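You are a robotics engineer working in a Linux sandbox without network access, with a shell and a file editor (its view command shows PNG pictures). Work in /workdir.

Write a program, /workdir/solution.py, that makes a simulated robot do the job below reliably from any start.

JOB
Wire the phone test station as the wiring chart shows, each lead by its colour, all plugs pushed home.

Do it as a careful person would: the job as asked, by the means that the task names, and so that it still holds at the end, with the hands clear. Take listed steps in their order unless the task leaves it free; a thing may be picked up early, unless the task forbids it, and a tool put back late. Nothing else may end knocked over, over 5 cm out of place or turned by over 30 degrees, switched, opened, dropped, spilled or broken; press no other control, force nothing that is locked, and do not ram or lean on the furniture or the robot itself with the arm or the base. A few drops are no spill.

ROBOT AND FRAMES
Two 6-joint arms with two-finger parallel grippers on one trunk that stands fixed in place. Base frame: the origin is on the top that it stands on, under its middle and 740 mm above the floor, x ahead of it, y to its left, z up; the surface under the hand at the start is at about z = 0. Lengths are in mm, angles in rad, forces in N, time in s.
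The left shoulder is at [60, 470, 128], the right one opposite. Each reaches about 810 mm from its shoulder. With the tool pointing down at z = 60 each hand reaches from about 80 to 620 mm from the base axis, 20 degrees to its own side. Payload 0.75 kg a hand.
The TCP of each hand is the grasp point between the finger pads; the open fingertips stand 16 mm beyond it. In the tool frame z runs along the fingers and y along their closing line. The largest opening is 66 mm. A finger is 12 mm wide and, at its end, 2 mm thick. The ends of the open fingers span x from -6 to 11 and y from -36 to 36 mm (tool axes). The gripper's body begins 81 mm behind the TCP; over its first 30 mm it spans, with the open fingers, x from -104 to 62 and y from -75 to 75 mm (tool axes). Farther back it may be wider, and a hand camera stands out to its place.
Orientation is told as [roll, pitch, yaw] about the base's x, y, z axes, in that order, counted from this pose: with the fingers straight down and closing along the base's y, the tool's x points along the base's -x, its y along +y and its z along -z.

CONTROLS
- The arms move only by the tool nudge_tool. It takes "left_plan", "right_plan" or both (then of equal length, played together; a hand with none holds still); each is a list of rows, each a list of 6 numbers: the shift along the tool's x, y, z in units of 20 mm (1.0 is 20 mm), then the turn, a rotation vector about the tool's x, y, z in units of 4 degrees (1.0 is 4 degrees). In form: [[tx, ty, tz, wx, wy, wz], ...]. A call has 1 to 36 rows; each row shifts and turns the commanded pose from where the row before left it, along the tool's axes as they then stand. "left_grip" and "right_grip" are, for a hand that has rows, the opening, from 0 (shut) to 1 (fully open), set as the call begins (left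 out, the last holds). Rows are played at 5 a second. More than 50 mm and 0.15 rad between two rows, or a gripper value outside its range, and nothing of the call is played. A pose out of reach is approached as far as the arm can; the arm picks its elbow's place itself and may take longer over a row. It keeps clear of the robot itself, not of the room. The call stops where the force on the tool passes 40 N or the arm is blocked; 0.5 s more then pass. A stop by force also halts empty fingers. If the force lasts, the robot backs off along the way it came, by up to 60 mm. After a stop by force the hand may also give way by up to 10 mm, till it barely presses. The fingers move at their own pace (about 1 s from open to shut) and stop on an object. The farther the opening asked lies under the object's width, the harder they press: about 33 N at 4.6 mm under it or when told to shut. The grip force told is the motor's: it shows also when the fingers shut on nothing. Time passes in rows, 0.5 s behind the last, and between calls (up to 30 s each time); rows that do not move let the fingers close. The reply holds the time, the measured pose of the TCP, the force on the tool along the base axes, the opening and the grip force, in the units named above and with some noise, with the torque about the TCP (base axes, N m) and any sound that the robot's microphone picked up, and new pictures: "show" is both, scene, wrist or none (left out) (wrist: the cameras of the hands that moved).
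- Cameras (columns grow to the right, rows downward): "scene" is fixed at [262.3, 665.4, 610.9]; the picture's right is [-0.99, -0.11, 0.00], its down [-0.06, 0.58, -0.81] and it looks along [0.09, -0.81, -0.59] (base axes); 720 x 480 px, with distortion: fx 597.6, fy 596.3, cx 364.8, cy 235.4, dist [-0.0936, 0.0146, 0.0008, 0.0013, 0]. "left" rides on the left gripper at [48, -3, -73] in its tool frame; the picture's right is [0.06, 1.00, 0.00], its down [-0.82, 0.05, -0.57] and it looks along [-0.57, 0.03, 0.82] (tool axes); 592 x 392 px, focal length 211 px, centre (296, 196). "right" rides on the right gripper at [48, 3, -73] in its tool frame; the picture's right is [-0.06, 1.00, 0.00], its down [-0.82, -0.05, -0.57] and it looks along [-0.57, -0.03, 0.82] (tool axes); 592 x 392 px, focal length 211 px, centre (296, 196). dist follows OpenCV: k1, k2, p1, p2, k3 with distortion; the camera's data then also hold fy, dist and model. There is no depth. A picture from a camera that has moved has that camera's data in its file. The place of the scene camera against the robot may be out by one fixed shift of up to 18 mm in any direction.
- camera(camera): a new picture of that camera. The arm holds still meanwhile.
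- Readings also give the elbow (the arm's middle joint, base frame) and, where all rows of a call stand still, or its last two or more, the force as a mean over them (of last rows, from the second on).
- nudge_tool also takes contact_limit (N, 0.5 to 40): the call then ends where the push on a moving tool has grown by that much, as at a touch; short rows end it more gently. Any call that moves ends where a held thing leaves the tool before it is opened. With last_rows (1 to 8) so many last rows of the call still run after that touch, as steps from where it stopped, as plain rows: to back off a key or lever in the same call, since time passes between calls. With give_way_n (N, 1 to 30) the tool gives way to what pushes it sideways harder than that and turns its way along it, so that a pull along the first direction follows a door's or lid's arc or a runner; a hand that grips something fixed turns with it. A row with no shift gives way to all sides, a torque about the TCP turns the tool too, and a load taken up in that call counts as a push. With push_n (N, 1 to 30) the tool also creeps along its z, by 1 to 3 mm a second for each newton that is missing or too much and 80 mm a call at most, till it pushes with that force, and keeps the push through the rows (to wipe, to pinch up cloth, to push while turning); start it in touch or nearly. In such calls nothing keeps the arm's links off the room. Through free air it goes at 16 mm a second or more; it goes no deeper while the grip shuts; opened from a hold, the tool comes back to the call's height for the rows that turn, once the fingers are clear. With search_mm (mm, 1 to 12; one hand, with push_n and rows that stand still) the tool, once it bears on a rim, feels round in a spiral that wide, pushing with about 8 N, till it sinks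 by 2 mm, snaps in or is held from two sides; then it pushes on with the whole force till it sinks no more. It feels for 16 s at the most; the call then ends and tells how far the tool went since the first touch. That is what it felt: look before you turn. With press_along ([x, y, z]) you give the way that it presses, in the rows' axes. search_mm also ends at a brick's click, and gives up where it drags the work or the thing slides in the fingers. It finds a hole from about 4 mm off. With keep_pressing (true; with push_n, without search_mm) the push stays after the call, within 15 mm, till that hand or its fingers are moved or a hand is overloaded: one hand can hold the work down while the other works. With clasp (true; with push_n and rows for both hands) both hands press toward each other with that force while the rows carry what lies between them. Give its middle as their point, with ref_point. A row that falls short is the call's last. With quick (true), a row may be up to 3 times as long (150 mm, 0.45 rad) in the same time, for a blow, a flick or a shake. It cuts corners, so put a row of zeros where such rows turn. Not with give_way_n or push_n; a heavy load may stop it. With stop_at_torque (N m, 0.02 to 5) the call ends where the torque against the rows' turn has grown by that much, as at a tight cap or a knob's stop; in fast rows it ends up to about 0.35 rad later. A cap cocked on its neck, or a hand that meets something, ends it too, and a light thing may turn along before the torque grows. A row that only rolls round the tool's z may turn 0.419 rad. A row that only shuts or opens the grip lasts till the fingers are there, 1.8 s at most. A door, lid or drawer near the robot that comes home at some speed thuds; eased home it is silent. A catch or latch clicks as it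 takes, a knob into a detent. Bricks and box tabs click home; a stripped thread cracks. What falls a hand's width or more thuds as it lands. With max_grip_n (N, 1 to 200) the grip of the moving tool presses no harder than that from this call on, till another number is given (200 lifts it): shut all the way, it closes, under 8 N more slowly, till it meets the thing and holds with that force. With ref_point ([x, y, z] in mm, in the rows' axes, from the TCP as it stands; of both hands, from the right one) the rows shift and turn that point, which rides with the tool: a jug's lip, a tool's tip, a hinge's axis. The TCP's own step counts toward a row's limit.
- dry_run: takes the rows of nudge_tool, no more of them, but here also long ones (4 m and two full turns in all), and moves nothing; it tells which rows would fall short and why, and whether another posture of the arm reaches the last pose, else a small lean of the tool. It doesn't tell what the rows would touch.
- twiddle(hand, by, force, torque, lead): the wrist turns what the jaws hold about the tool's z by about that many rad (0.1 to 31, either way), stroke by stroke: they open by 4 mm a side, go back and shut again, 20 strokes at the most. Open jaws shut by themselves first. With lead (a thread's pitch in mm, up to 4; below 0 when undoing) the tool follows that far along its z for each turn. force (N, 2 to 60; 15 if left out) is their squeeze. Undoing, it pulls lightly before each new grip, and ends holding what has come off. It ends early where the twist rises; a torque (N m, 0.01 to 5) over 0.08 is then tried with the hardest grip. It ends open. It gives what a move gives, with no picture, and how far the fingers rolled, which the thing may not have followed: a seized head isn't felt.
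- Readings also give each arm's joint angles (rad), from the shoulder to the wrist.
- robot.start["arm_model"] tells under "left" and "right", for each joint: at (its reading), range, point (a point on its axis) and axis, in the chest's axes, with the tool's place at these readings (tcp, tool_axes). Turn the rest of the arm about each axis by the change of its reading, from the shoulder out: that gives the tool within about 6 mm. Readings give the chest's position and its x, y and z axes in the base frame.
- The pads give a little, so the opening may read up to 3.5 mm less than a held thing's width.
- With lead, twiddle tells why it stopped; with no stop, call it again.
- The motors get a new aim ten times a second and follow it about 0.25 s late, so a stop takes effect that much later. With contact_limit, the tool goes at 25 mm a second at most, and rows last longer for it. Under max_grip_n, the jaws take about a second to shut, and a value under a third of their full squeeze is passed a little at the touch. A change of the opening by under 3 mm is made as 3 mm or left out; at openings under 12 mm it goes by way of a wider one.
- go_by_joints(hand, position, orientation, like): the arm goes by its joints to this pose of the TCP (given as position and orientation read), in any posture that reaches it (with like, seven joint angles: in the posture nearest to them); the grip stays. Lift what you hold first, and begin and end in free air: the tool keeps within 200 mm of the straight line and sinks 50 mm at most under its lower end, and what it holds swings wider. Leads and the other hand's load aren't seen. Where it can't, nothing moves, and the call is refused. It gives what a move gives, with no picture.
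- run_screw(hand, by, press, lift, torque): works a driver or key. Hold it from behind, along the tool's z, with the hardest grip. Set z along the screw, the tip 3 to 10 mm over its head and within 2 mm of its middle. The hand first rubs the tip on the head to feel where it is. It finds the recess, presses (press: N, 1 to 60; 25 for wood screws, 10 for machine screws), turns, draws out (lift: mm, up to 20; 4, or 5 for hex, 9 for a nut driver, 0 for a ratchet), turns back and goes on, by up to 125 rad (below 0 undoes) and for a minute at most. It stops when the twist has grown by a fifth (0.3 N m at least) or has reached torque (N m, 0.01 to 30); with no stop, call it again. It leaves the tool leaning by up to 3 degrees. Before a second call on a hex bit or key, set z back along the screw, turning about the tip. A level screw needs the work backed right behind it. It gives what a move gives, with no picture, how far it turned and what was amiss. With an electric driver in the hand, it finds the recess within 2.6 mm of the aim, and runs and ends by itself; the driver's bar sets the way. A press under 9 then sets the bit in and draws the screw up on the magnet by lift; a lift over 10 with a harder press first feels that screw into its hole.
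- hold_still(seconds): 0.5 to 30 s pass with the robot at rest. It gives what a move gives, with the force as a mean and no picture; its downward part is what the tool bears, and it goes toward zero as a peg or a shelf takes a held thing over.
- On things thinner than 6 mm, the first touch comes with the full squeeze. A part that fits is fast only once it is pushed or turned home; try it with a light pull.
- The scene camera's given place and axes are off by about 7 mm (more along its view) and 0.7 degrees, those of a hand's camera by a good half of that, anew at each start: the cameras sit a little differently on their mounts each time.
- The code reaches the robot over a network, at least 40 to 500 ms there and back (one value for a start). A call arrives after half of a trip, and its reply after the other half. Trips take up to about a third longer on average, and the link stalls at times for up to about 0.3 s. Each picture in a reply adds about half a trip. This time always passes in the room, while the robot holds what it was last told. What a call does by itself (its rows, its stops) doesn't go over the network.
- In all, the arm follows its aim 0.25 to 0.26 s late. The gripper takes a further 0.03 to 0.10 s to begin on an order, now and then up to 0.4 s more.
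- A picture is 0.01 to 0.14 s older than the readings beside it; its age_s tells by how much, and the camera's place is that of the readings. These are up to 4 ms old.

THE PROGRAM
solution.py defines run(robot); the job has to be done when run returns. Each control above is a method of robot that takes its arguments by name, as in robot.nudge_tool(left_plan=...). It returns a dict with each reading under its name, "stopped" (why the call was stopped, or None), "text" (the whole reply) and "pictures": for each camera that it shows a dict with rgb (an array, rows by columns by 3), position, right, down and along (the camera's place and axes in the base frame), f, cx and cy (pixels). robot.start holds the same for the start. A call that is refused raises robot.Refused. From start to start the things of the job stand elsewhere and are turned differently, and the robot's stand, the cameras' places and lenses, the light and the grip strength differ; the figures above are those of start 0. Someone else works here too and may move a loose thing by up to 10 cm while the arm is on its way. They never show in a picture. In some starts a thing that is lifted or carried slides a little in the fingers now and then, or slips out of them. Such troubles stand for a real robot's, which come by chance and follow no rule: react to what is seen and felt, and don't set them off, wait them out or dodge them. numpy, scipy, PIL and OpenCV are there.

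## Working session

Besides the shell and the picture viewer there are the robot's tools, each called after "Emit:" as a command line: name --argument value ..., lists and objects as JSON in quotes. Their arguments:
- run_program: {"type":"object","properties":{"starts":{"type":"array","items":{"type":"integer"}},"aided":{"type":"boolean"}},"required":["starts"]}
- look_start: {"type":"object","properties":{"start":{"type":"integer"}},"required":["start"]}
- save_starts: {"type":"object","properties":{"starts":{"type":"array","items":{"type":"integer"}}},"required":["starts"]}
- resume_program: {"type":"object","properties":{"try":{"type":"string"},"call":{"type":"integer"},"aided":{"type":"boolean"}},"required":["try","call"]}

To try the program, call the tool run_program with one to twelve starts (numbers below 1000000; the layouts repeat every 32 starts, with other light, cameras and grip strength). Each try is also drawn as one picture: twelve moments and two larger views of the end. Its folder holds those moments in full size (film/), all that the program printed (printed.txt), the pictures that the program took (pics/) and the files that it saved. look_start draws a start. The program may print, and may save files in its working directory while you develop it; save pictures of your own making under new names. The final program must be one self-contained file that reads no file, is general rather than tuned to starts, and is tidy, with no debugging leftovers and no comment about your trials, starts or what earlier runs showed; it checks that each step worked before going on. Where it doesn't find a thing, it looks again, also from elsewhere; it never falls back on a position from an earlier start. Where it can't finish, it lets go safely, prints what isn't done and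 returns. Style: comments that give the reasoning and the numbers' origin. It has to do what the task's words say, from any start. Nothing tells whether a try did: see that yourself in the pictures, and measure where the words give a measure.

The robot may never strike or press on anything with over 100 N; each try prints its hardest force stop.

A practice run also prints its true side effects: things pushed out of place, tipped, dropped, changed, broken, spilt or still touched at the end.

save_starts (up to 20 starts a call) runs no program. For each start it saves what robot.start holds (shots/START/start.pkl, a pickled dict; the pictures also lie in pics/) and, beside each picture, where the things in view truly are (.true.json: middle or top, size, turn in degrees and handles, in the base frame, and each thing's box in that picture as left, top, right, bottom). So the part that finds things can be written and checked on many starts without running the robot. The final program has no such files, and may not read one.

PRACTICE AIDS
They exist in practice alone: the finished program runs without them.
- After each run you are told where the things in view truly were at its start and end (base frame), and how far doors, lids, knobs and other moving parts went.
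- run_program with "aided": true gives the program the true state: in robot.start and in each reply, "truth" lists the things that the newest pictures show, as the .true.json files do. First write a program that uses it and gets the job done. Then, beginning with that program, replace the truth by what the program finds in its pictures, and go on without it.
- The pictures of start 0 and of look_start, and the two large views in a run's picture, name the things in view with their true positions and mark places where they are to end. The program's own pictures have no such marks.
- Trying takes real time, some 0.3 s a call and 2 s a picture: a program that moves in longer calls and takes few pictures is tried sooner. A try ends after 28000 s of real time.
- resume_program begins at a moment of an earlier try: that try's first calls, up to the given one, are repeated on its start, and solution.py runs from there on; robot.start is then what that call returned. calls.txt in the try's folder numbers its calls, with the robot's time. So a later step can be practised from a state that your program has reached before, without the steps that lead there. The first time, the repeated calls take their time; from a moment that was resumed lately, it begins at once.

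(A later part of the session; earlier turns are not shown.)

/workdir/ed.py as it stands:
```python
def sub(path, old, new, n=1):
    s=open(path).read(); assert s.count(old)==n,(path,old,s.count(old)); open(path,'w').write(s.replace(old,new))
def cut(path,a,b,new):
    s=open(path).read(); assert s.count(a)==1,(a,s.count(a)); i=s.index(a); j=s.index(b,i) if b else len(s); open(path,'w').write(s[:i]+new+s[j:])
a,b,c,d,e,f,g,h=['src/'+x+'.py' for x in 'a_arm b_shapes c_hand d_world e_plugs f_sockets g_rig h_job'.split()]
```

```bash
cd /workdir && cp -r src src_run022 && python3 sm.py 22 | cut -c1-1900
```

```text
== 5 | 9 B>IN c0 P shift| 24 B>POWER c0 +| 48 R>OUT c0 +| 81 K>pink c0 shift| 96 K>pink c0 +| 119 K>PHONE c0 P shift| 135 Y>READER c0 +| 160 Y>battery c0 +| 182 K>PHONE c0 +| 210 R>green c108 !214 the plug isn't between the fingers| 217 R>green c132 !226 another cable lies on the plug| 230 R>green c136 shift-CABLE w1.9| 243 R>green c0 - +| 275 B>IN c0 - +
== 6 | 12 B>IN c0 P shift| 29 B>POWER c0 +| 50 R>OUT c0 +| 75 K>pink c0 - +| 108 K>PHONE c0 P shift| 128 Y>READER c0 +| 156 Y>battery c0 +| 180 K>PHONE c0 +| 206 R>green c0 shift| 222 R>green c48 - - - - - !284 the plug doesn't go in| 289 R>green c0 +| 316 B>IN c0 - +
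== 7 | 14 B>IN c0 P shift| 29 B>POWER c0 +| 55 R>OUT c0 +| 80 K>pink c0 +| 108 K>PHONE c0 P shift| 125 Y>READER c0 +| 148 Y>battery c0 - +| 185 K>PHONE c0 +| 228 B>IN c0 - +| 278 R>green c104 +
== 8 | 9 B>IN c0 P shift| 24 B>POWER c0 - +| 58 R>OUT c174 !67 another cable lies on the plug| 71 R>OUT c170 w16.7| 85 R>OUT c160 w17.3| 99 R>OUT c173| 113 R>OUT c180 w17.3| 126 R>OUT c0 +| 151 K>pink c3 !161 stopped in row 5 (left hand): the| 165 K>pink c10 +| 191 K>PHONE c1 P shift| 209 Y>READER c0 +| 234 Y>battery c0 +| 258 K>PHONE c1 +| 284 R>green c0 shift| 303 R>green c56 +| 326 B>IN c0 +| I 355 pink 0.48 -2.3 0| I 360 POWER 0.0 10.0 -11| I 361 POWER 0.0 2.1 4| I 362 POWER 0.0 1.9 -4| 364 B>POWER c14 shift-CABLE w2.1| 378 B>POWER c0 - - +
== 10 | 8 B>IN c0 P shift| 23 B>POWER c0 +| 46 R>OUT c0 +| 81 K>pink c0 P shift| 98 K>pink c0 P shift| 122 K>PHONE c49 P shift| 139 Y>READER c0 shift| 155 Y>READER c0 +| 191 Y>battery c0 +| 215 K>pink c49 - +| 250 K>PHONE c71 shift| 270 K>PHONE c0 shift| 308 R>green c1 +| 333 B>IN c0 +
== 12 | 10 B>IN c0 P shift| 27 B>POWER c0 +| 54 R>OUT c0 +| 81 K>pink c0 shift| 97 K>pink c1 +| 126 K>PHONE c0 P shift| 141 K>PHONE c0 P shift| 161 Y>READER c0 shift| 176 Y>READER c0 shift| 189 Y>READER c0 +| 217 Y>battery c0 !221 something is in the fingers' way| 225 Y>battery c0 shift !229 something is in the fingers' way| 232 Y>battery c0 shift-CABLE w2.4| 247 Y>battery c0 !251 the plug isn't between the fingers| 254 Y>battery c0 shift !258 the plug isn't between the fingers| 261 Y>battery c0 shift-CABLE w0.0 !268 the fingers are 0.0 mm apart on| 271 Y>battery c0 !275 the plug isn't between the fingers| 278 Y>battery c0 shift| 325 R>green c12 - +| 360 B>IN c0 +| I 392 pink 0.84 1.4 -7
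== 13 | 9 B>IN c0 P shift| 30 B>POWER c0 P shift| 46 R>OUT c0 +| 71 K>pink c0 +| 96 K>PHONE c0 P shift| 112 Y>READER c0 +| 135 Y>battery c0 - +| 172 K>PHONE c0 +| 195 R>green c0 - - - - !256 the plug doesn't go in| 261 R>green c0 w6.8| 309 B>POWER c74| 323 B>POWER c0 +| 357 R>green c0 w6.8| 370 R>green c0 w6.8| 384 R>green c0 w6.8| 399 R>green c0 w6.8| 412 R>green c0 w6.8| 426 R>green c0 w6.8| 440 R>green c0 w6.8| 453 R>green c0 w6.8| 469 B>IN c0 w12.2 - +| 510 R>green c0 w6.8| 523 R>green c0 w6.8| 537 R>green c0 w6.8| 550 R>green c0 w6.8| 564 R>green c0 w6.8| 578 R>green c0 w6.8| 591 R>green c0 w6.8| 604 R>green c0 w6.8| 626 R>green c0 w6.8| 641 R>green c0 w6.8| 654 R>green c0 w6.8| 668 R>green c0 w6.8| 682 R>green c0 w6.8| 695 R>green c0 w6.8| 709 R>green c0 w6.8| 724 R>green c0 w6.8| 746 R>green c0 w6.8| 760 R>green c0 w6.8| 778 R>green c0 w6.8| 792 R>green c0 w6.8| 807 R>green c0 w6.8| 823 R>green c0 w6.8| 838 R>green c0 w6.8| 851 R>green c0 w6.8
== 14 | 12 B>IN c0 P shift| 27 B>POWER c0 +| 51 R>OUT c0 +| 76 K>pink c0 +| 107 K>PHONE c0 P shift| 125 Y>READER c0 +| 150 Y>battery c0 - +| 188 K>PHONE c0 +| 217 R>green c0 - - +| 273 B>IN c0 - +
```

```bash
cd /workdir && wc -l src/*.py dev.py && cat src/a_arm.py src/b_shapes.py
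```

```text
  194 src/a_arm.py
  180 src/b_shapes.py
   87 src/c_hand.py
  149 src/d_world.py
  289 src/e_plugs.py
   55 src/f_sockets.py
  145 src/g_rig.py
  561 src/h_job.py
    4 src/z_main.py
   62 dev.py
 1726 total
import copy

import cv2
import numpy as np
from scipy.spatial.transform import Rotation

# ---------------------------------------------------------------- geometry

FINGERS_DOWN = np.diag([-1.0, 1.0, -1.0])   # the tool's axes at orientation [0, 0, 0]


def turn(vector):
    return cv2.Rodrigues(np.asarray(vector, float))[0]


def turn_vector(matrix):
    return Rotation.from_matrix(matrix).as_rotvec()


def about_z(angle):
    return turn([0, 0, angle])


def tool_axes(heading, lean):
    """Fingers that close level, across `heading`, and point `lean` rad ahead of straight down."""
    return about_z(heading) @ turn([0, -lean, 0]) @ FINGERS_DOWN


def frame(axes, origin):
    pose = np.eye(4)
    pose[:3, :3], pose[:3, 3] = axes, origin
    return pose


def invert(pose):
    return frame(pose[:3, :3].T, -pose[:3, :3].T @ pose[:3, 3])


def apply(pose, points):
    return np.asarray(points, float) @ pose[:3, :3].T + pose[:3, 3]


def shifted(pose, shift):
    return frame(pose[:3, :3], pose[:3, 3] + shift)


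def along(distance):
    return shifted(np.eye(4), (distance, 0, 0))


def lattice(*ranges):
    """All points whose coordinates come from these ranges, as a list."""
    return np.stack(np.meshgrid(*ranges, indexing="ij"), -1).reshape(-1, len(ranges)).astype(float)


def gap(a, b):
    """Shift and turn, in base axes, that take pose a to pose b."""
    return np.r_[b[:3, 3] - a[:3, 3], turn_vector(b[:3, :3] @ a[:3, :3].T)]


def moved(pose, step):
    return frame(turn(step[3:]) @ pose[:3, :3], pose[:3, 3] + step[:3])


# ---------------------------------------------------------------- arms

class Arm:
    """One arm, moved in the frame of its own readings.

    Each joint is a soft spring with dry friction: it sags, and stops a nearly fixed angle short
    of its aim. So every aim is put that far beyond the goal, joint by joint, and the sag is
    learnt from where the joints come to rest.
    """

    JOINTS = [0, 1, 3, 4, 5, 6]     # the third of the seven listed joints is fixed
    FRICTION = np.array([4.5, 9.0, 7.5, 2.5, 2.0, 3.5]) / 1000      # half the dead band measured at each joint
    STIFFNESS = np.array([75, 250, 200, 50, 100, 25])               # N m per rad, from pushes on a device

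    def __init__(self, robot, side):
        self.robot, self.side = robot, side
        model = robot.start["arm_model"][side]
        chest = np.array(robot.start["chest position"])
        self.q0 = np.array(model["at"])[self.JOINTS]
        self.limits = np.array(model["range"])[self.JOINTS]
        self.points = np.array(model["point"])[self.JOINTS] + chest
        self.axes = np.array(model["axis"])[self.JOINTS]
        self.axes /= np.linalg.norm(self.axes, axis=1)[:, None]
        self.tool0 = frame(Rotation.from_matrix(np.transpose(model["tool_axes"])).as_matrix(),
                           np.array(model["tcp"]) + chest)
        self.sag = np.zeros(6)
        self.heard = ""
        self.read(robot.start)
        self.aim = self.pose

    def read(self, reply):
        self.reply = reply
        axes = Rotation.from_euler("xyz", reply[self.side + "_orientation"]).as_matrix()
        self.pose = frame(axes @ FINGERS_DOWN, reply[self.side + "_position"])
        # The pose is told more finely than the joint angles, so these are worked out from it.
        told = np.array(reply[self.side + "_joint angles"])[self.JOINTS]
        self.q = self.inverse(self.pose, told)
        if self.q is None:
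            self.q = told
        self.opening = reply[self.side + "_gripper_width"]
        self.force = np.array(reply.get(self.side + "_mean force") or reply[self.side + "_contact_force"])
        self.halted = reply["stopped"] or next((key for key in reply if "out of reach" in key), None)
        self.heard += str(reply.get("heard", ""))

    def forward(self, q):
        """The tool's pose and its Jacobian (shift, turn) at joint angles q."""
        link = np.eye(4)
        axes, points = np.empty((6, 3)), np.empty((6, 3))
        for j in range(6):
            axes[j], points[j] = link[:3, :3] @ self.axes[j], apply(link, self.points[j])
            spin = turn(self.axes[j] * (q[j] - self.q0[j]))
            link = link @ frame(spin, self.points[j] - spin @ self.points[j])
        tool = link @ self.tool0
        return tool, np.vstack([np.cross(axes, tool[:3, 3] - points).T, axes.T])

    def inverse(self, pose, q):
        """Joint angles near q for this pose, or None where it is out of reach."""
        q = np.array(q, float)
        for _ in range(40):
            tool, jacobian = self.forward(q)
            step = np.linalg.lstsq(jacobian, gap(tool, pose), rcond=None)[0]
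            size = np.abs(step).max()
            q += step * min(1.0, 0.3 / max(size, 1e-9))
            if size < 1e-5:
                return q
        return None

    def rows(self, poses):
        """nudge_tool rows that lead the aim through these poses."""
        rows = []
        for pose in poses:
            step = invert(self.aim) @ pose
            shift, spin = step[:3, 3], turn_vector(step[:3, :3])
            parts = int(max(np.linalg.norm(shift) / 49, np.linalg.norm(spin) / 0.147)) + 1
            for k in range(parts):
                rows.append([float(v) for v in np.r_[turn(-spin * k / parts) @ shift / 20,
                                                     np.degrees(spin) / 4] / parts])
            self.aim = pose
        return rows

    def plan(self, goals, pace):
        """Aims for straight lines through the goals, and the way each joint turns at the end."""
        aims, pose, q, way = [], self.pose, self.q, np.zeros(6)
        for goal in goals:
            step = gap(pose, goal)
            count = int(max(np.linalg.norm(step[:3]) / pace, np.linalg.norm(step[3:]) / 0.1)) + 1
            for k in range(1, count + 1):
                ahead = self.inverse(moved(pose, step * k / count), q)
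                way = np.where(np.abs(ahead - q) > 0.0006, np.sign(ahead - q), way)
                # Where the wrist has to swing far for a short step, it gets more rows for that.
                for q in np.linspace(q, ahead, int(np.abs(ahead - q).max() / 0.2) + 2)[1:]:
                    aims.append(self.forward(q + self.sag + way * self.FRICTION)[0])
            pose = goal
        return aims, q, way

    def play(self, aims, grip=None, **options):
        rows = self.rows(aims)
        if grip is not None:
            options[self.side + "_grip"] = min(1.0, grip / 66.0)
        for first in range(0, len(rows), 36):
            last = first + 36 >= len(rows)
            given = options if last else {k: v for k, v in options.items() if k != "show"}
            self.read(self.robot.nudge_tool(**{self.side + "_plan": rows[first:first + 36]}, **given))
            if self.halted:
                # A stop sets the aim to where the arm is; out of reach, it stays where the arm could get.
                self.aim = self.pose if self.reply["stopped"] else self.forward(self.q + self.sag)[0]
                break

    def move(self, *goals, pace=30.0, free=True, **options):
        """Goes through the goals. Where nothing is in the way, the sag is learnt."""
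        before = self.q
        aims, goal, way = self.plan(goals, pace)
        self.play(aims + aims[-1:], **options)
        if free and not self.halted and np.linalg.norm(self.force) < 6:
            short = goal - self.q
            if np.abs(short).max() < 0.05:
                # A joint that hasn't stirred tells something only if it should have.
                telling = ((self.q - before) * way > 0.002) | (short * way > 0)
                self.sag = np.clip(self.sag + 0.7 * short * telling, -0.05, 0.05)

    def pressing(self, aim, force):
        """`aim`, changed so that the tool pushes with this force (base axes) on what holds it still.
        The joints give so unequally that an aim put straight ahead would push far to one side."""
        torques = self.forward(self.q)[1][:3].T @ force / 1000
        return self.forward(self.inverse(aim, self.q) + torques / self.STIFFNESS)[0]

    def relax(self):
        """Takes the load off the joints, so that the tool stays where it is when it comes free."""
        step = gap(self.aim, self.forward(self.q + self.sag)[0])
        self.play([moved(self.aim, step * share) for share in (0.25, 0.5, 0.75, 1, 1)])


# ---------------------------------------------------------------- models of what is seen
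# A model is a table of points on a thing's edges. Each row: the point (on the axis of the
# edge's rounding), the normals of the two faces that meet there, the rounding's radius, the
# colour weights under which the inside is higher than the outside, and 1 for a flat border
# (there the second normal points outward in the face).

DARK, WARM, RED, GREEN = (-.33, -.33, -.33), (.7, 0, -.7), (.7, -.7, 0), (-.7, .7, 0)
BLUE, YELLOW, WHITE = (-.7, 0, .7), (.35, .35, -.7), (-1.5, 0, 1.7)
X, Y, Z = np.eye(3)


def edge(start, end, first, second, radius, colour, count, flat=0):
    along = np.linspace(start, end, 2 * count + 1)[1::2]
    return np.hstack([along, np.tile(np.r_[first, second, radius, colour, flat], (count, 1))])


def box_edges(low, high, radius, colour, counts, corner=0.0):
    """The twelve edges of a rounded box; `corner` is a larger radius of the upright ones."""
    low, high, rows = np.array(low, float), np.array(high, float), []
    middle, half, corner = (low + high) / 2, (high - low) / 2, max(corner, radius)
    for a, b, c in ((0, 1, 2), (1, 2, 0), (2, 0, 1)):
        r = corner if a == 2 else radius
        run = np.eye(3)[a] * (half[a] - (radius if a == 2 else corner))
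        for first in (np.eye(3)[b], -np.eye(3)[b]):
            for second in (np.eye(3)[c], -np.eye(3)[c]):
                centre = middle + first * (half[b] - r) + second * (half[c] - r)
                rows.append(edge(centre - run, centre + run, first, second, r, colour, counts[a]))
    return np.vstack(rows)


def panel_edges(near, far, width, height, colour, counts, corner=2.0):
    """The border of a level rectangle, such as a screen."""
    rows = []
    for x, out in ((near, -X), (far, X)):
        rows.append(edge((x, corner - width / 2, height), (x, width / 2 - corner, height),
                         Z, out, 0, colour, counts[1], 1))
    for s in (-1, 1):
        rows.append(edge((near + corner, s * width / 2, height), (far - corner, s * width / 2, height),
                         Z, s * Y, 0, colour, counts[0], 1))
    return np.vstack(rows)


class Device:
    """A box of the station. Its frame: under the middle of the front, x into it, z up."""

    def __init__(self, size, colour, place, screen=None, screen_colour=DARK, foot=0.0,
                 radius=2.5, corner=0.0):
        depth, width, height = size
        self.low, self.high = np.array([0, -width / 2, foot]), np.array([depth, width / 2, height])
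        self.place = place
        parts = [box_edges(self.low, self.high, radius, colour, (12, 12, 2 if foot else 6), corner)]
        if screen is not None:
            parts.append(panel_edges(*screen, height, screen_colour, (8, 10), corner or 2.0))
        self.edges = np.vstack(parts)


def phone(colour, place):
    return Device((152, 76, 48), colour, place, (5, 143.5, 66), -np.array(colour) + np.array(DARK) / 2,
                  foot=33.7, radius=2.0, corner=10.0)


# Sizes and places along the row were measured from hand camera pictures, to about half a millimetre.
DEVICES = {
    "reader": Device((119, 69.5, 56), WARM, 275, (9, 34.5, 55.5)),
    "computer": Device((124, 124, 63), DARK, 160, (27.5, 96, 104.5)),
    "green phone": phone(GREEN, 40),
    "pink phone": phone(RED, -60),
    "meter": Device((69.5, 94, 59), DARK, -175, (15, 54, 74.5)),
    "charger": Device((100, 65.5, 59), WHITE, -275),
}


# ---------------------------------------------------------------- pictures

class View:
    """A hand camera's picture, scaled so that the bench top is (1, 1, 1)."""

    def __init__(self, picture, free):
        self.f = picture["f"]
        self.centre = np.array([picture["cx"], picture["cy"]]) - 0.5
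        self.free = free
        rgb = picture["rgb"].astype(np.float32)
        self.rgb = rgb / bench_colour(rgb, free)
        self.size = np.array(rgb.shape[1::-1])

    def project(self, points):
        """Pixels of points in the camera's frame."""
        return self.centre + self.f * points[..., :2] / np.maximum(points[..., 2:], 1.0)

    def sample(self, pixels, image=None):
        flat = np.asarray(pixels, np.float32).reshape(-1, 2)
        padded = np.zeros((-(-len(flat) // 1024) * 1024 or 1024, 2), np.float32)
        padded[:len(flat)] = flat
        image = self.rgb if image is None else image
        values = cv2.remap(image, padded.reshape(-1, 1024, 2), None, cv2.INTER_LINEAR)
        return values.reshape((-1,) + image.shape[2:])[:len(flat)].reshape(pixels.shape[:-1] + image.shape[2:])

    def sees(self, pixels):
        return self.sample(pixels, self.free) > 0.99

    def without(self, mask):
        """The same picture, with more of it marked as covered."""
        view = copy.copy(self)
        view.free = self.free * (mask < 0.5)
        return view

    def outline(self, edges, pose):
        """The visible edge points of a model at this pose in the camera's frame: their rows,
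        their places in the model, their pixels and the outward directions in the picture."""
        eye = -pose[:3, :3].T @ pose[:3, 3]
        points, first, second, flat = edges[:, :3], edges[:, 3:6], edges[:, 6:9], edges[:, 13] > 0
        tangent = np.cross(first, second)
        ray = points - eye
        ray /= np.linalg.norm(ray, axis=1)[:, None]
        out = np.cross(tangent, ray)
        across = np.linalg.norm(out, axis=1)
        out *= (np.sign(np.sum(out * np.where(flat[:, None], second, first + second), 1))
                / np.maximum(across, 1e-6))[:, None]
        shown = np.where(flat, np.sum(first * ray, 1) < -0.15,
                         (np.sum(out * first, 1) > 0) & (np.sum(out * second, 1) > 0))
        points = points + edges[:, 9:10] * out
        seen = apply(pose, points)
        rows = np.flatnonzero(shown & (across > 0.2) & (seen[:, 2] > 20))
        points, seen = points[rows], seen[rows]
        pixels = self.project(seen)
        run = self.project(seen + tangent[rows] @ pose[:3, :3].T * 0.1) - pixels
        normals = run[:, ::-1] * [1, -1] / np.maximum(np.linalg.norm(run, axis=1), 1e-9)[:, None]
        outward = self.project(seen + out[rows] @ pose[:3, :3].T * 0.1) - pixels
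        return rows, points, pixels, normals * np.sign(np.sum(normals * outward, 1))[:, None]

    def find_edges(self, pixels, normals, colours, reach, least=0.02):
        """For each point, the step in colour nearest to it along its normal: where it lies,
        and whether there is one."""
        steps = np.arange(-reach - 1.5, reach + 1.6, 0.5)
        line = pixels[:, None] + normals[:, None] * steps[:, None]
        side = normals[:, None, ::-1] * [1, -1]
        profile = sum(self.sample(line + k * side) for k in (-1, 0, 1)) / 3
        profile = np.einsum("nsc,nc->ns", profile, colours)
        slope = (profile[:, :-4] - profile[:, 4:]) / 2
        steps = steps[2:-2]
        middle = slope[:, 1:-1]
        peaks = (middle >= slope[:, :-2]) & (middle > slope[:, 2:]) & self.sees(line)[:, 3:-3]
        merit = np.where(peaks, middle, 0) * np.exp(-0.5 * (steps[1:-1] / reach) ** 2 * 2)
        best = merit.argmax(1) + 1
        n = np.arange(len(pixels))
        before, top, after = slope[n, best - 1], slope[n, best], slope[n, best + 1]
        offset = steps[best] + 0.25 * (before - after) / np.minimum(before - 2 * top + after, -1e-6)
        found = (merit.max(1, initial=0) > 0) & (top > least) & self.sees(pixels)
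        return pixels + normals * offset[:, None], found

    def misfit(self, seen, targets, normals):
        """How far points in the camera's frame lie off their edges (pixels), and how that
        changes as they shift along the camera's axes."""
        off = np.sum((self.project(seen) - targets) * normals, 1)
        slope = np.c_[normals, -np.sum(normals * seen[:, :2], 1) / seen[:, 2]] * (self.f / seen[:, 2:])
        return off, slope


def bench_colour(rgb, free):
    """The commonest pale, slightly warm colour in the picture."""
    pixels = rgb[::3, ::3][free[::3, ::3] > 0] + 1
    red, blue = np.log(pixels[:, 0] / pixels[:, 1]), np.log(pixels[:, 2] / pixels[:, 1])
    pale = pixels[(np.abs(red - 0.13) < 0.2) & (np.abs(blue + 0.23) < 0.25) & (pixels[:, 1] > 60)]
    return np.median(pale if len(pale) > 100 else pixels, axis=0).astype(np.float32)


def robust(off, scale):
    """Weights that fade out edges far off the rest."""
    return 1 / (1 + (off / scale) ** 2) ** 2


def hidden(points, eye, low, high):
    """Whether a box stands between the eye and the points (all in the box's frame)."""
    ray = points - eye
    ray = np.where(np.abs(ray) < 1e-6, 1e-6, ray)
    a, b = (low - eye) / ray, (high - eye) / ray
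    enter, leave = np.minimum(a, b).max(1), np.maximum(a, b).min(1)
    return (enter < leave) & (enter < 1) & (leave > 0)
```

```bash
cd /workdir && cat src/c_hand.py src/d_world.py
```

```text
# ---------------------------------------------------------------- hands

# A finger's outline in the tool's frame, y counted outward from half the opening. These corners
# were triangulated from hand camera pictures at several openings, with the tip set 16 mm out.
FINGER_ROOT, TIP_FAR, TIP_NEAR, FINGER_BACK = np.array(
    [[-17.7, 4.9, -40.0], [1.2, 0.0, 14.0], [11.0, 0.6, 16.0], [17.8, 17.7, -20.0]])


def gripper_points(opening):
    """Points on the fingers, the camera and the gripper's body, in the tool's frame."""
    finger = np.array([[11, 2, 16], [1, 2, 14], [15, 10, -2], [-8, 4, -12], [18, 18, -20], [-18, 8, -40], [30, 35, -50]])
    points = np.vstack([finger + Y * opening / 2,
                        [[72, 25, -62], [35, 25, -55], [62, 75, -81], [-20, 75, -81], [-104, 75, -81], [-104, 0, -81]]])
    return np.vstack([points, points * [1, -1, 1]])


class Hand(Arm):
    """An arm with its camera."""

    def __init__(self, robot, side):
        super().__init__(robot, side)
        self.sign = 1 if side == "left" else -1
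        picture = robot.start["pictures"][side]
        axes = np.transpose([picture["right"], picture["down"], picture["along"]])
        self.mount = invert(self.pose) @ frame(Rotation.from_matrix(axes).as_matrix(), picture["position"])

    def finger(self, s):
        corners = np.array([FINGER_ROOT, TIP_FAR, TIP_NEAR, FINGER_BACK])
        return (corners + [0, self.opening / 2, 0]) * [1, s, 1]

    def view(self, margin=2):
        """The newest picture, with the part that the gripper covers marked."""
        picture = self.reply["pictures"][self.side]
        height, width = picture["rgb"].shape[:2]
        covered = np.zeros((height, width), np.uint8)
        for s in (-1, 1):
            seen = apply(invert(self.mount), self.finger(s))
            root, far, near, back = [picture["cx"], picture["cy"]] + picture["f"] * seen[:, :2] / seen[:, 2:] - 0.5
            up = (root - far) / np.linalg.norm(root - far)
            out = (back - near) / np.linalg.norm(back - near)
            # Some 35 pixels beyond the tip the finger's carriage takes over from its back.
            knee = near + out * 110
            outline = [far + up * 600, far, near, knee, knee + [s * 600, 0], knee + [s * 600, 600]]
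            cv2.fillPoly(covered, [np.int32(np.round(np.array(outline) * 16))], 1, shift=4)
        covered[[0, -1]], covered[:, [0, -1]] = 1, 1
        covered = cv2.dilate(covered, np.ones((2 * margin + 1,) * 2, np.uint8))
        return View(picture, (1 - covered).astype(np.float32))

    def finger_points(self):
        """Points on the fingers' outline, the outline's run there, and a way that is outward."""
        points, runs, outs = [], [], []
        for s in (-1, 1):
            root, far, near, back = self.finger(s)
            for a, b, count, out in ((far, root, 14, (-s, 0)), (near, far, 4, (-s, 0)),
                                     (near, (near + back) / 2, 10, (0, -1))):
                points += list(np.linspace(a, b, count + 2)[1:-1])
                runs += [(b - a) / np.linalg.norm(b - a)] * count
                outs += [out] * count
        return np.array(points), np.array(runs), np.array(outs)

    def find_mount(self):
        """Fits the camera's place to the fingers' outline: it is told up to 8 mm wrong."""
        picture = self.reply["pictures"][self.side]
        view = View(picture, np.pad(np.ones(np.subtract(picture["rgb"].shape[:2], 2), np.float32), 1))
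        points, runs, outs = self.finger_points()
        seen = apply(invert(self.mount), points)
        run = view.project(seen + 0.1 * runs @ self.mount[:3, :3]) - view.project(seen)
        normals = run[:, ::-1] * [1, -1] / np.linalg.norm(run, axis=1)[:, None]
        normals *= np.sign(np.sum(normals * outs, 1))[:, None]
        steps = np.arange(-12, 12.1, 1.0)
        shifts = np.stack(np.meshgrid(steps, steps, steps), -1).reshape(-1, 1, 3)
        pixels = view.project(seen + shifts)
        grey = np.minimum(view.rgb.mean(2), 0.7)
        contrast = view.sample(pixels + 2 * normals, grey) - view.sample(pixels - 2 * normals, grey)
        shift = shifts[contrast.sum(1).argmax(), 0]
        for reach in (4, 3, 2, 2):
            targets, found = view.find_edges(view.project(seen + shift), normals,
                                             np.tile(DARK, (len(seen), 1)), reach, 0.08)
            off, slope = view.misfit(seen + shift, targets, normals)
            weights = found * robust(off, reach / 2)
            shift = shift - np.linalg.solve(slope.T * weights @ slope + 0.01 * np.eye(3), slope.T * weights @ off)
        share = np.mean(found & (np.abs(off) < 0.8))
        if share > 0.6:
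            self.mount = shifted(self.mount, -self.mount[:3, :3] @ shift)
        return share


# ---------------------------------------------------------------- the map

class World:
    """Where the station stands and how far each hand truly is from its readings.

    One Kalman filter holds both. Its state: the station's x, y and heading, then for each arm
    six joint offsets and a rest of shift and turn that changes as the arm moves.
    """

    OFFSETS = np.radians([0.7, 0.7, 0.7, 3.0, 3.0, 3.0])
    REST = np.r_[3.0, 3.0, 3.0, np.radians([0.7, 0.7, 0.7])]

    def __init__(self, hands):
        self.first = {hand.side: 3 + 12 * k for k, hand in enumerate(hands)}
        self.state = np.r_[400.0, np.zeros(26)]
        self.spread = np.diag(np.r_[150.0, 150.0, 0.2, np.tile(np.r_[self.OFFSETS, self.REST], 2)] ** 2)
        self.last = {hand.side: hand.pose for hand in hands}

    @property
    def station(self):
        return frame(about_z(self.state[2]), (*self.state[:2], 0))

    def devices(self):
        return {name: self.station @ shifted(np.eye(4), Y * device.place) for name, device in DEVICES.items()}

    def tool(self, hand):
        """The tool's true pose."""
        errors = self.state[self.first[hand.side]:][:12]
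        return moved(hand.forward(hand.q + errors[:6])[0], errors[6:])

    def camera(self, hand):
        return self.tool(hand) @ hand.mount

    def reading(self, hand, pose, q):
        """The joint readings near q at which the tool truly has this pose, or None."""
        errors = self.state[self.first[hand.side]:][:12]
        q = hand.inverse(moved(pose, -errors[6:]), q + errors[:6])
        return None if q is None else q - errors[:6]

    def catch_up(self, hand):
        """The farther the arm has gone, the less is known about the rest of its error."""
        step = gap(self.last[hand.side], hand.pose)
        self.last[hand.side] = hand.pose
        doubt = 1 - np.exp(-(np.linalg.norm(step[:3]) + 200 * np.linalg.norm(step[3:]) + 3) / 400)
        rest = self.first[hand.side] + 6 + np.arange(6)
        keep = np.ones(len(self.state))
        keep[rest] = np.sqrt(1 - doubt)
        self.state = self.state * keep
        self.spread = self.spread * np.outer(keep, keep)
        self.spread[rest, rest] += doubt * self.REST ** 2

    def match(self, view, camera, poses, reach):
        """The devices' visible edge points (in the station's frame), where the picture has an
        edge near each, its normal, and whether there was one."""
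        parts = []
        for name, pose in poses.items():
            rows, points, pixels, normals = view.outline(DEVICES[name].edges, invert(camera) @ pose)
            clear = view.sees(pixels)
            for other in poses:
                if other != name:
                    into = invert(poses[other])
                    clear &= ~hidden(apply(into @ pose, points), apply(into, camera[:3, 3]),
                                     DEVICES[other].low - 1, DEVICES[other].high + 1)
            parts.append(np.c_[points + Y * DEVICES[name].place, pixels, normals, DEVICES[name].edges[rows, 10:13]][clear])
        points, pixels, normals, colours = np.split(np.vstack(parts), [3, 5, 7], axis=1)
        targets, found = view.find_edges(pixels, normals, colours, reach)
        return points, targets, normals, found

    def rough_places(self, view, camera):
        """Slides each device's outline over the bench and takes the best-fitting row of them."""
        into = invert(camera)
        xs, ys = np.arange(240, 580, 4.0), np.arange(-560, 560, 4.0)
        soft = cv2.GaussianBlur(view.rgb, (0, 0), 1.2)
        scores = {}
        for name, device in DEVICES.items():
            score = np.zeros((len(xs), len(ys)), np.float32)
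            # The outline changes with the view, so it is drawn anew for each tile of places.
            for i in range(0, len(xs), 17):
                for j in range(0, len(ys), 14):
                    grid = np.stack(np.meshgrid(xs[i:i + 17], ys[j:j + 14], [0.0], indexing="ij"), -1)[:, :, 0]
                    if abs(grid[..., 1].mean() - device.place) > 260:
                        continue
                    rows, points, _, normals = view.outline(device.edges[::2], into @ frame(np.eye(3), grid.mean((0, 1))))
                    pixels = view.project(apply(into, grid[:, :, None] + points))
                    step = view.sample(pixels - 2 * normals, soft) - view.sample(pixels + 2 * normals, soft)
                    step = np.sum(step * device.edges[::2][rows, 10:13], -1)
                    score[i:i + 17, j:j + 14] = np.sum(np.clip(step / 0.2, -1, 1) * view.sees(pixels), -1) / max(len(rows), 1)
            scores[name] = score
        names = list(DEVICES)
        window = np.ones((13, 13), np.uint8)      # a device is within 24 mm of where its neighbour says
        gaps = [int(round((DEVICES[a].place - DEVICES[b].place) / 4)) for a, b in zip(names, names[1:])]
        totals = [scores[names[0]]]
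        for name, cells in zip(names[1:], gaps):
            totals.append(scores[name] + np.roll(cv2.dilate(totals[-1], window), -cells, 1))
        allowed, places = np.ones_like(totals[0]), {}
        for name, total, cells in zip(names[::-1], totals[::-1], gaps[::-1] + [0]):
            i, j = np.unravel_index(np.where(allowed > 0, total, -9).argmax(), total.shape)
            if scores[name][i, j] > 0.2:
                places[name] = frame(np.eye(3), (xs[i], ys[j], 0))
            allowed = np.zeros_like(total)
            allowed[i, j] = 1
            allowed = np.roll(cv2.dilate(allowed, window), cells, 1)
        return places

    def equations(self, hand, view, spots, targets, normals):
        """The misfit of points of the station and its slope against the state."""
        tool = self.tool(hand)
        camera, spots = tool @ hand.mount, apply(self.station, spots)
        off, slope = view.misfit(apply(invert(camera), spots), targets, normals)
        slope = slope @ camera[:3, :3].T
        full, h = np.zeros((len(off), len(self.state))), self.first[hand.side]
        full[:, :2], full[:, 2] = slope[:, :2], np.cross(spots - self.station[:3, 3], slope)[:, 2]
        full[:, h + 6:h + 12] = -np.c_[slope, np.cross(spots - tool[:3, 3], slope)]
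        full[:, h:h + 6] = full[:, h + 6:h + 12] @ hand.forward(hand.q + self.state[h:h + 6])[1]
        return off, full

    def observe(self, hand, view, reaches=(6, 4, 3, 2, 2), rough=None, least=0.5):
        """Updates the map from a picture, if at least that share of the edges then fits.
        `rough` is a first match that doesn't rest on the map."""
        self.catch_up(hand)
        before, known = self.state, np.linalg.inv(self.spread)
        for reach in reaches:
            points, targets, normals, found = rough or self.match(view, self.camera(hand), self.devices(), reach)
            for scale in ((1e3, 1e3, 30, 12, reach) if rough else (reach, reach / 2)):
                off, slope = self.equations(hand, view, points, targets, normals)
                # Neighbouring points share their errors, so each counts as good to a pixel only.
                weights = found * robust(off, scale)
                information = known + slope.T * weights @ slope
                self.state = self.state + np.linalg.solve(information, known @ (before - self.state) - slope.T * weights @ off)
            rough = None
        fitting = np.sum(found & (np.abs(off) < 1.0))
        self.fit = int(fitting), len(off)  # DEV
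        if fitting < max(15, least * len(off)):
            self.state = before
            return False
        self.spread = np.linalg.inv(information)
        return True

    def survey(self, hand, view):
        """Finds the station in a picture whose pose may be several degrees off."""
        for pitch, yaw in ((0, 0), (0, 1), (0, -1), (1, 0), (-1, 0), (1, 1), (-1, -1), (1, -1), (-1, 1)):
            camera = moved(self.camera(hand), np.r_[0, 0, 0, 0, 0.07 * pitch, 0.12 * yaw])
            places = self.rough_places(view, camera)
            if len(places) >= 3 and self.observe(hand, view, (6, 8, 6, 5, 4, 3, 2, 2),
                                                 self.match(view, camera, places, 6), 0.7):
                return True
        return False
```

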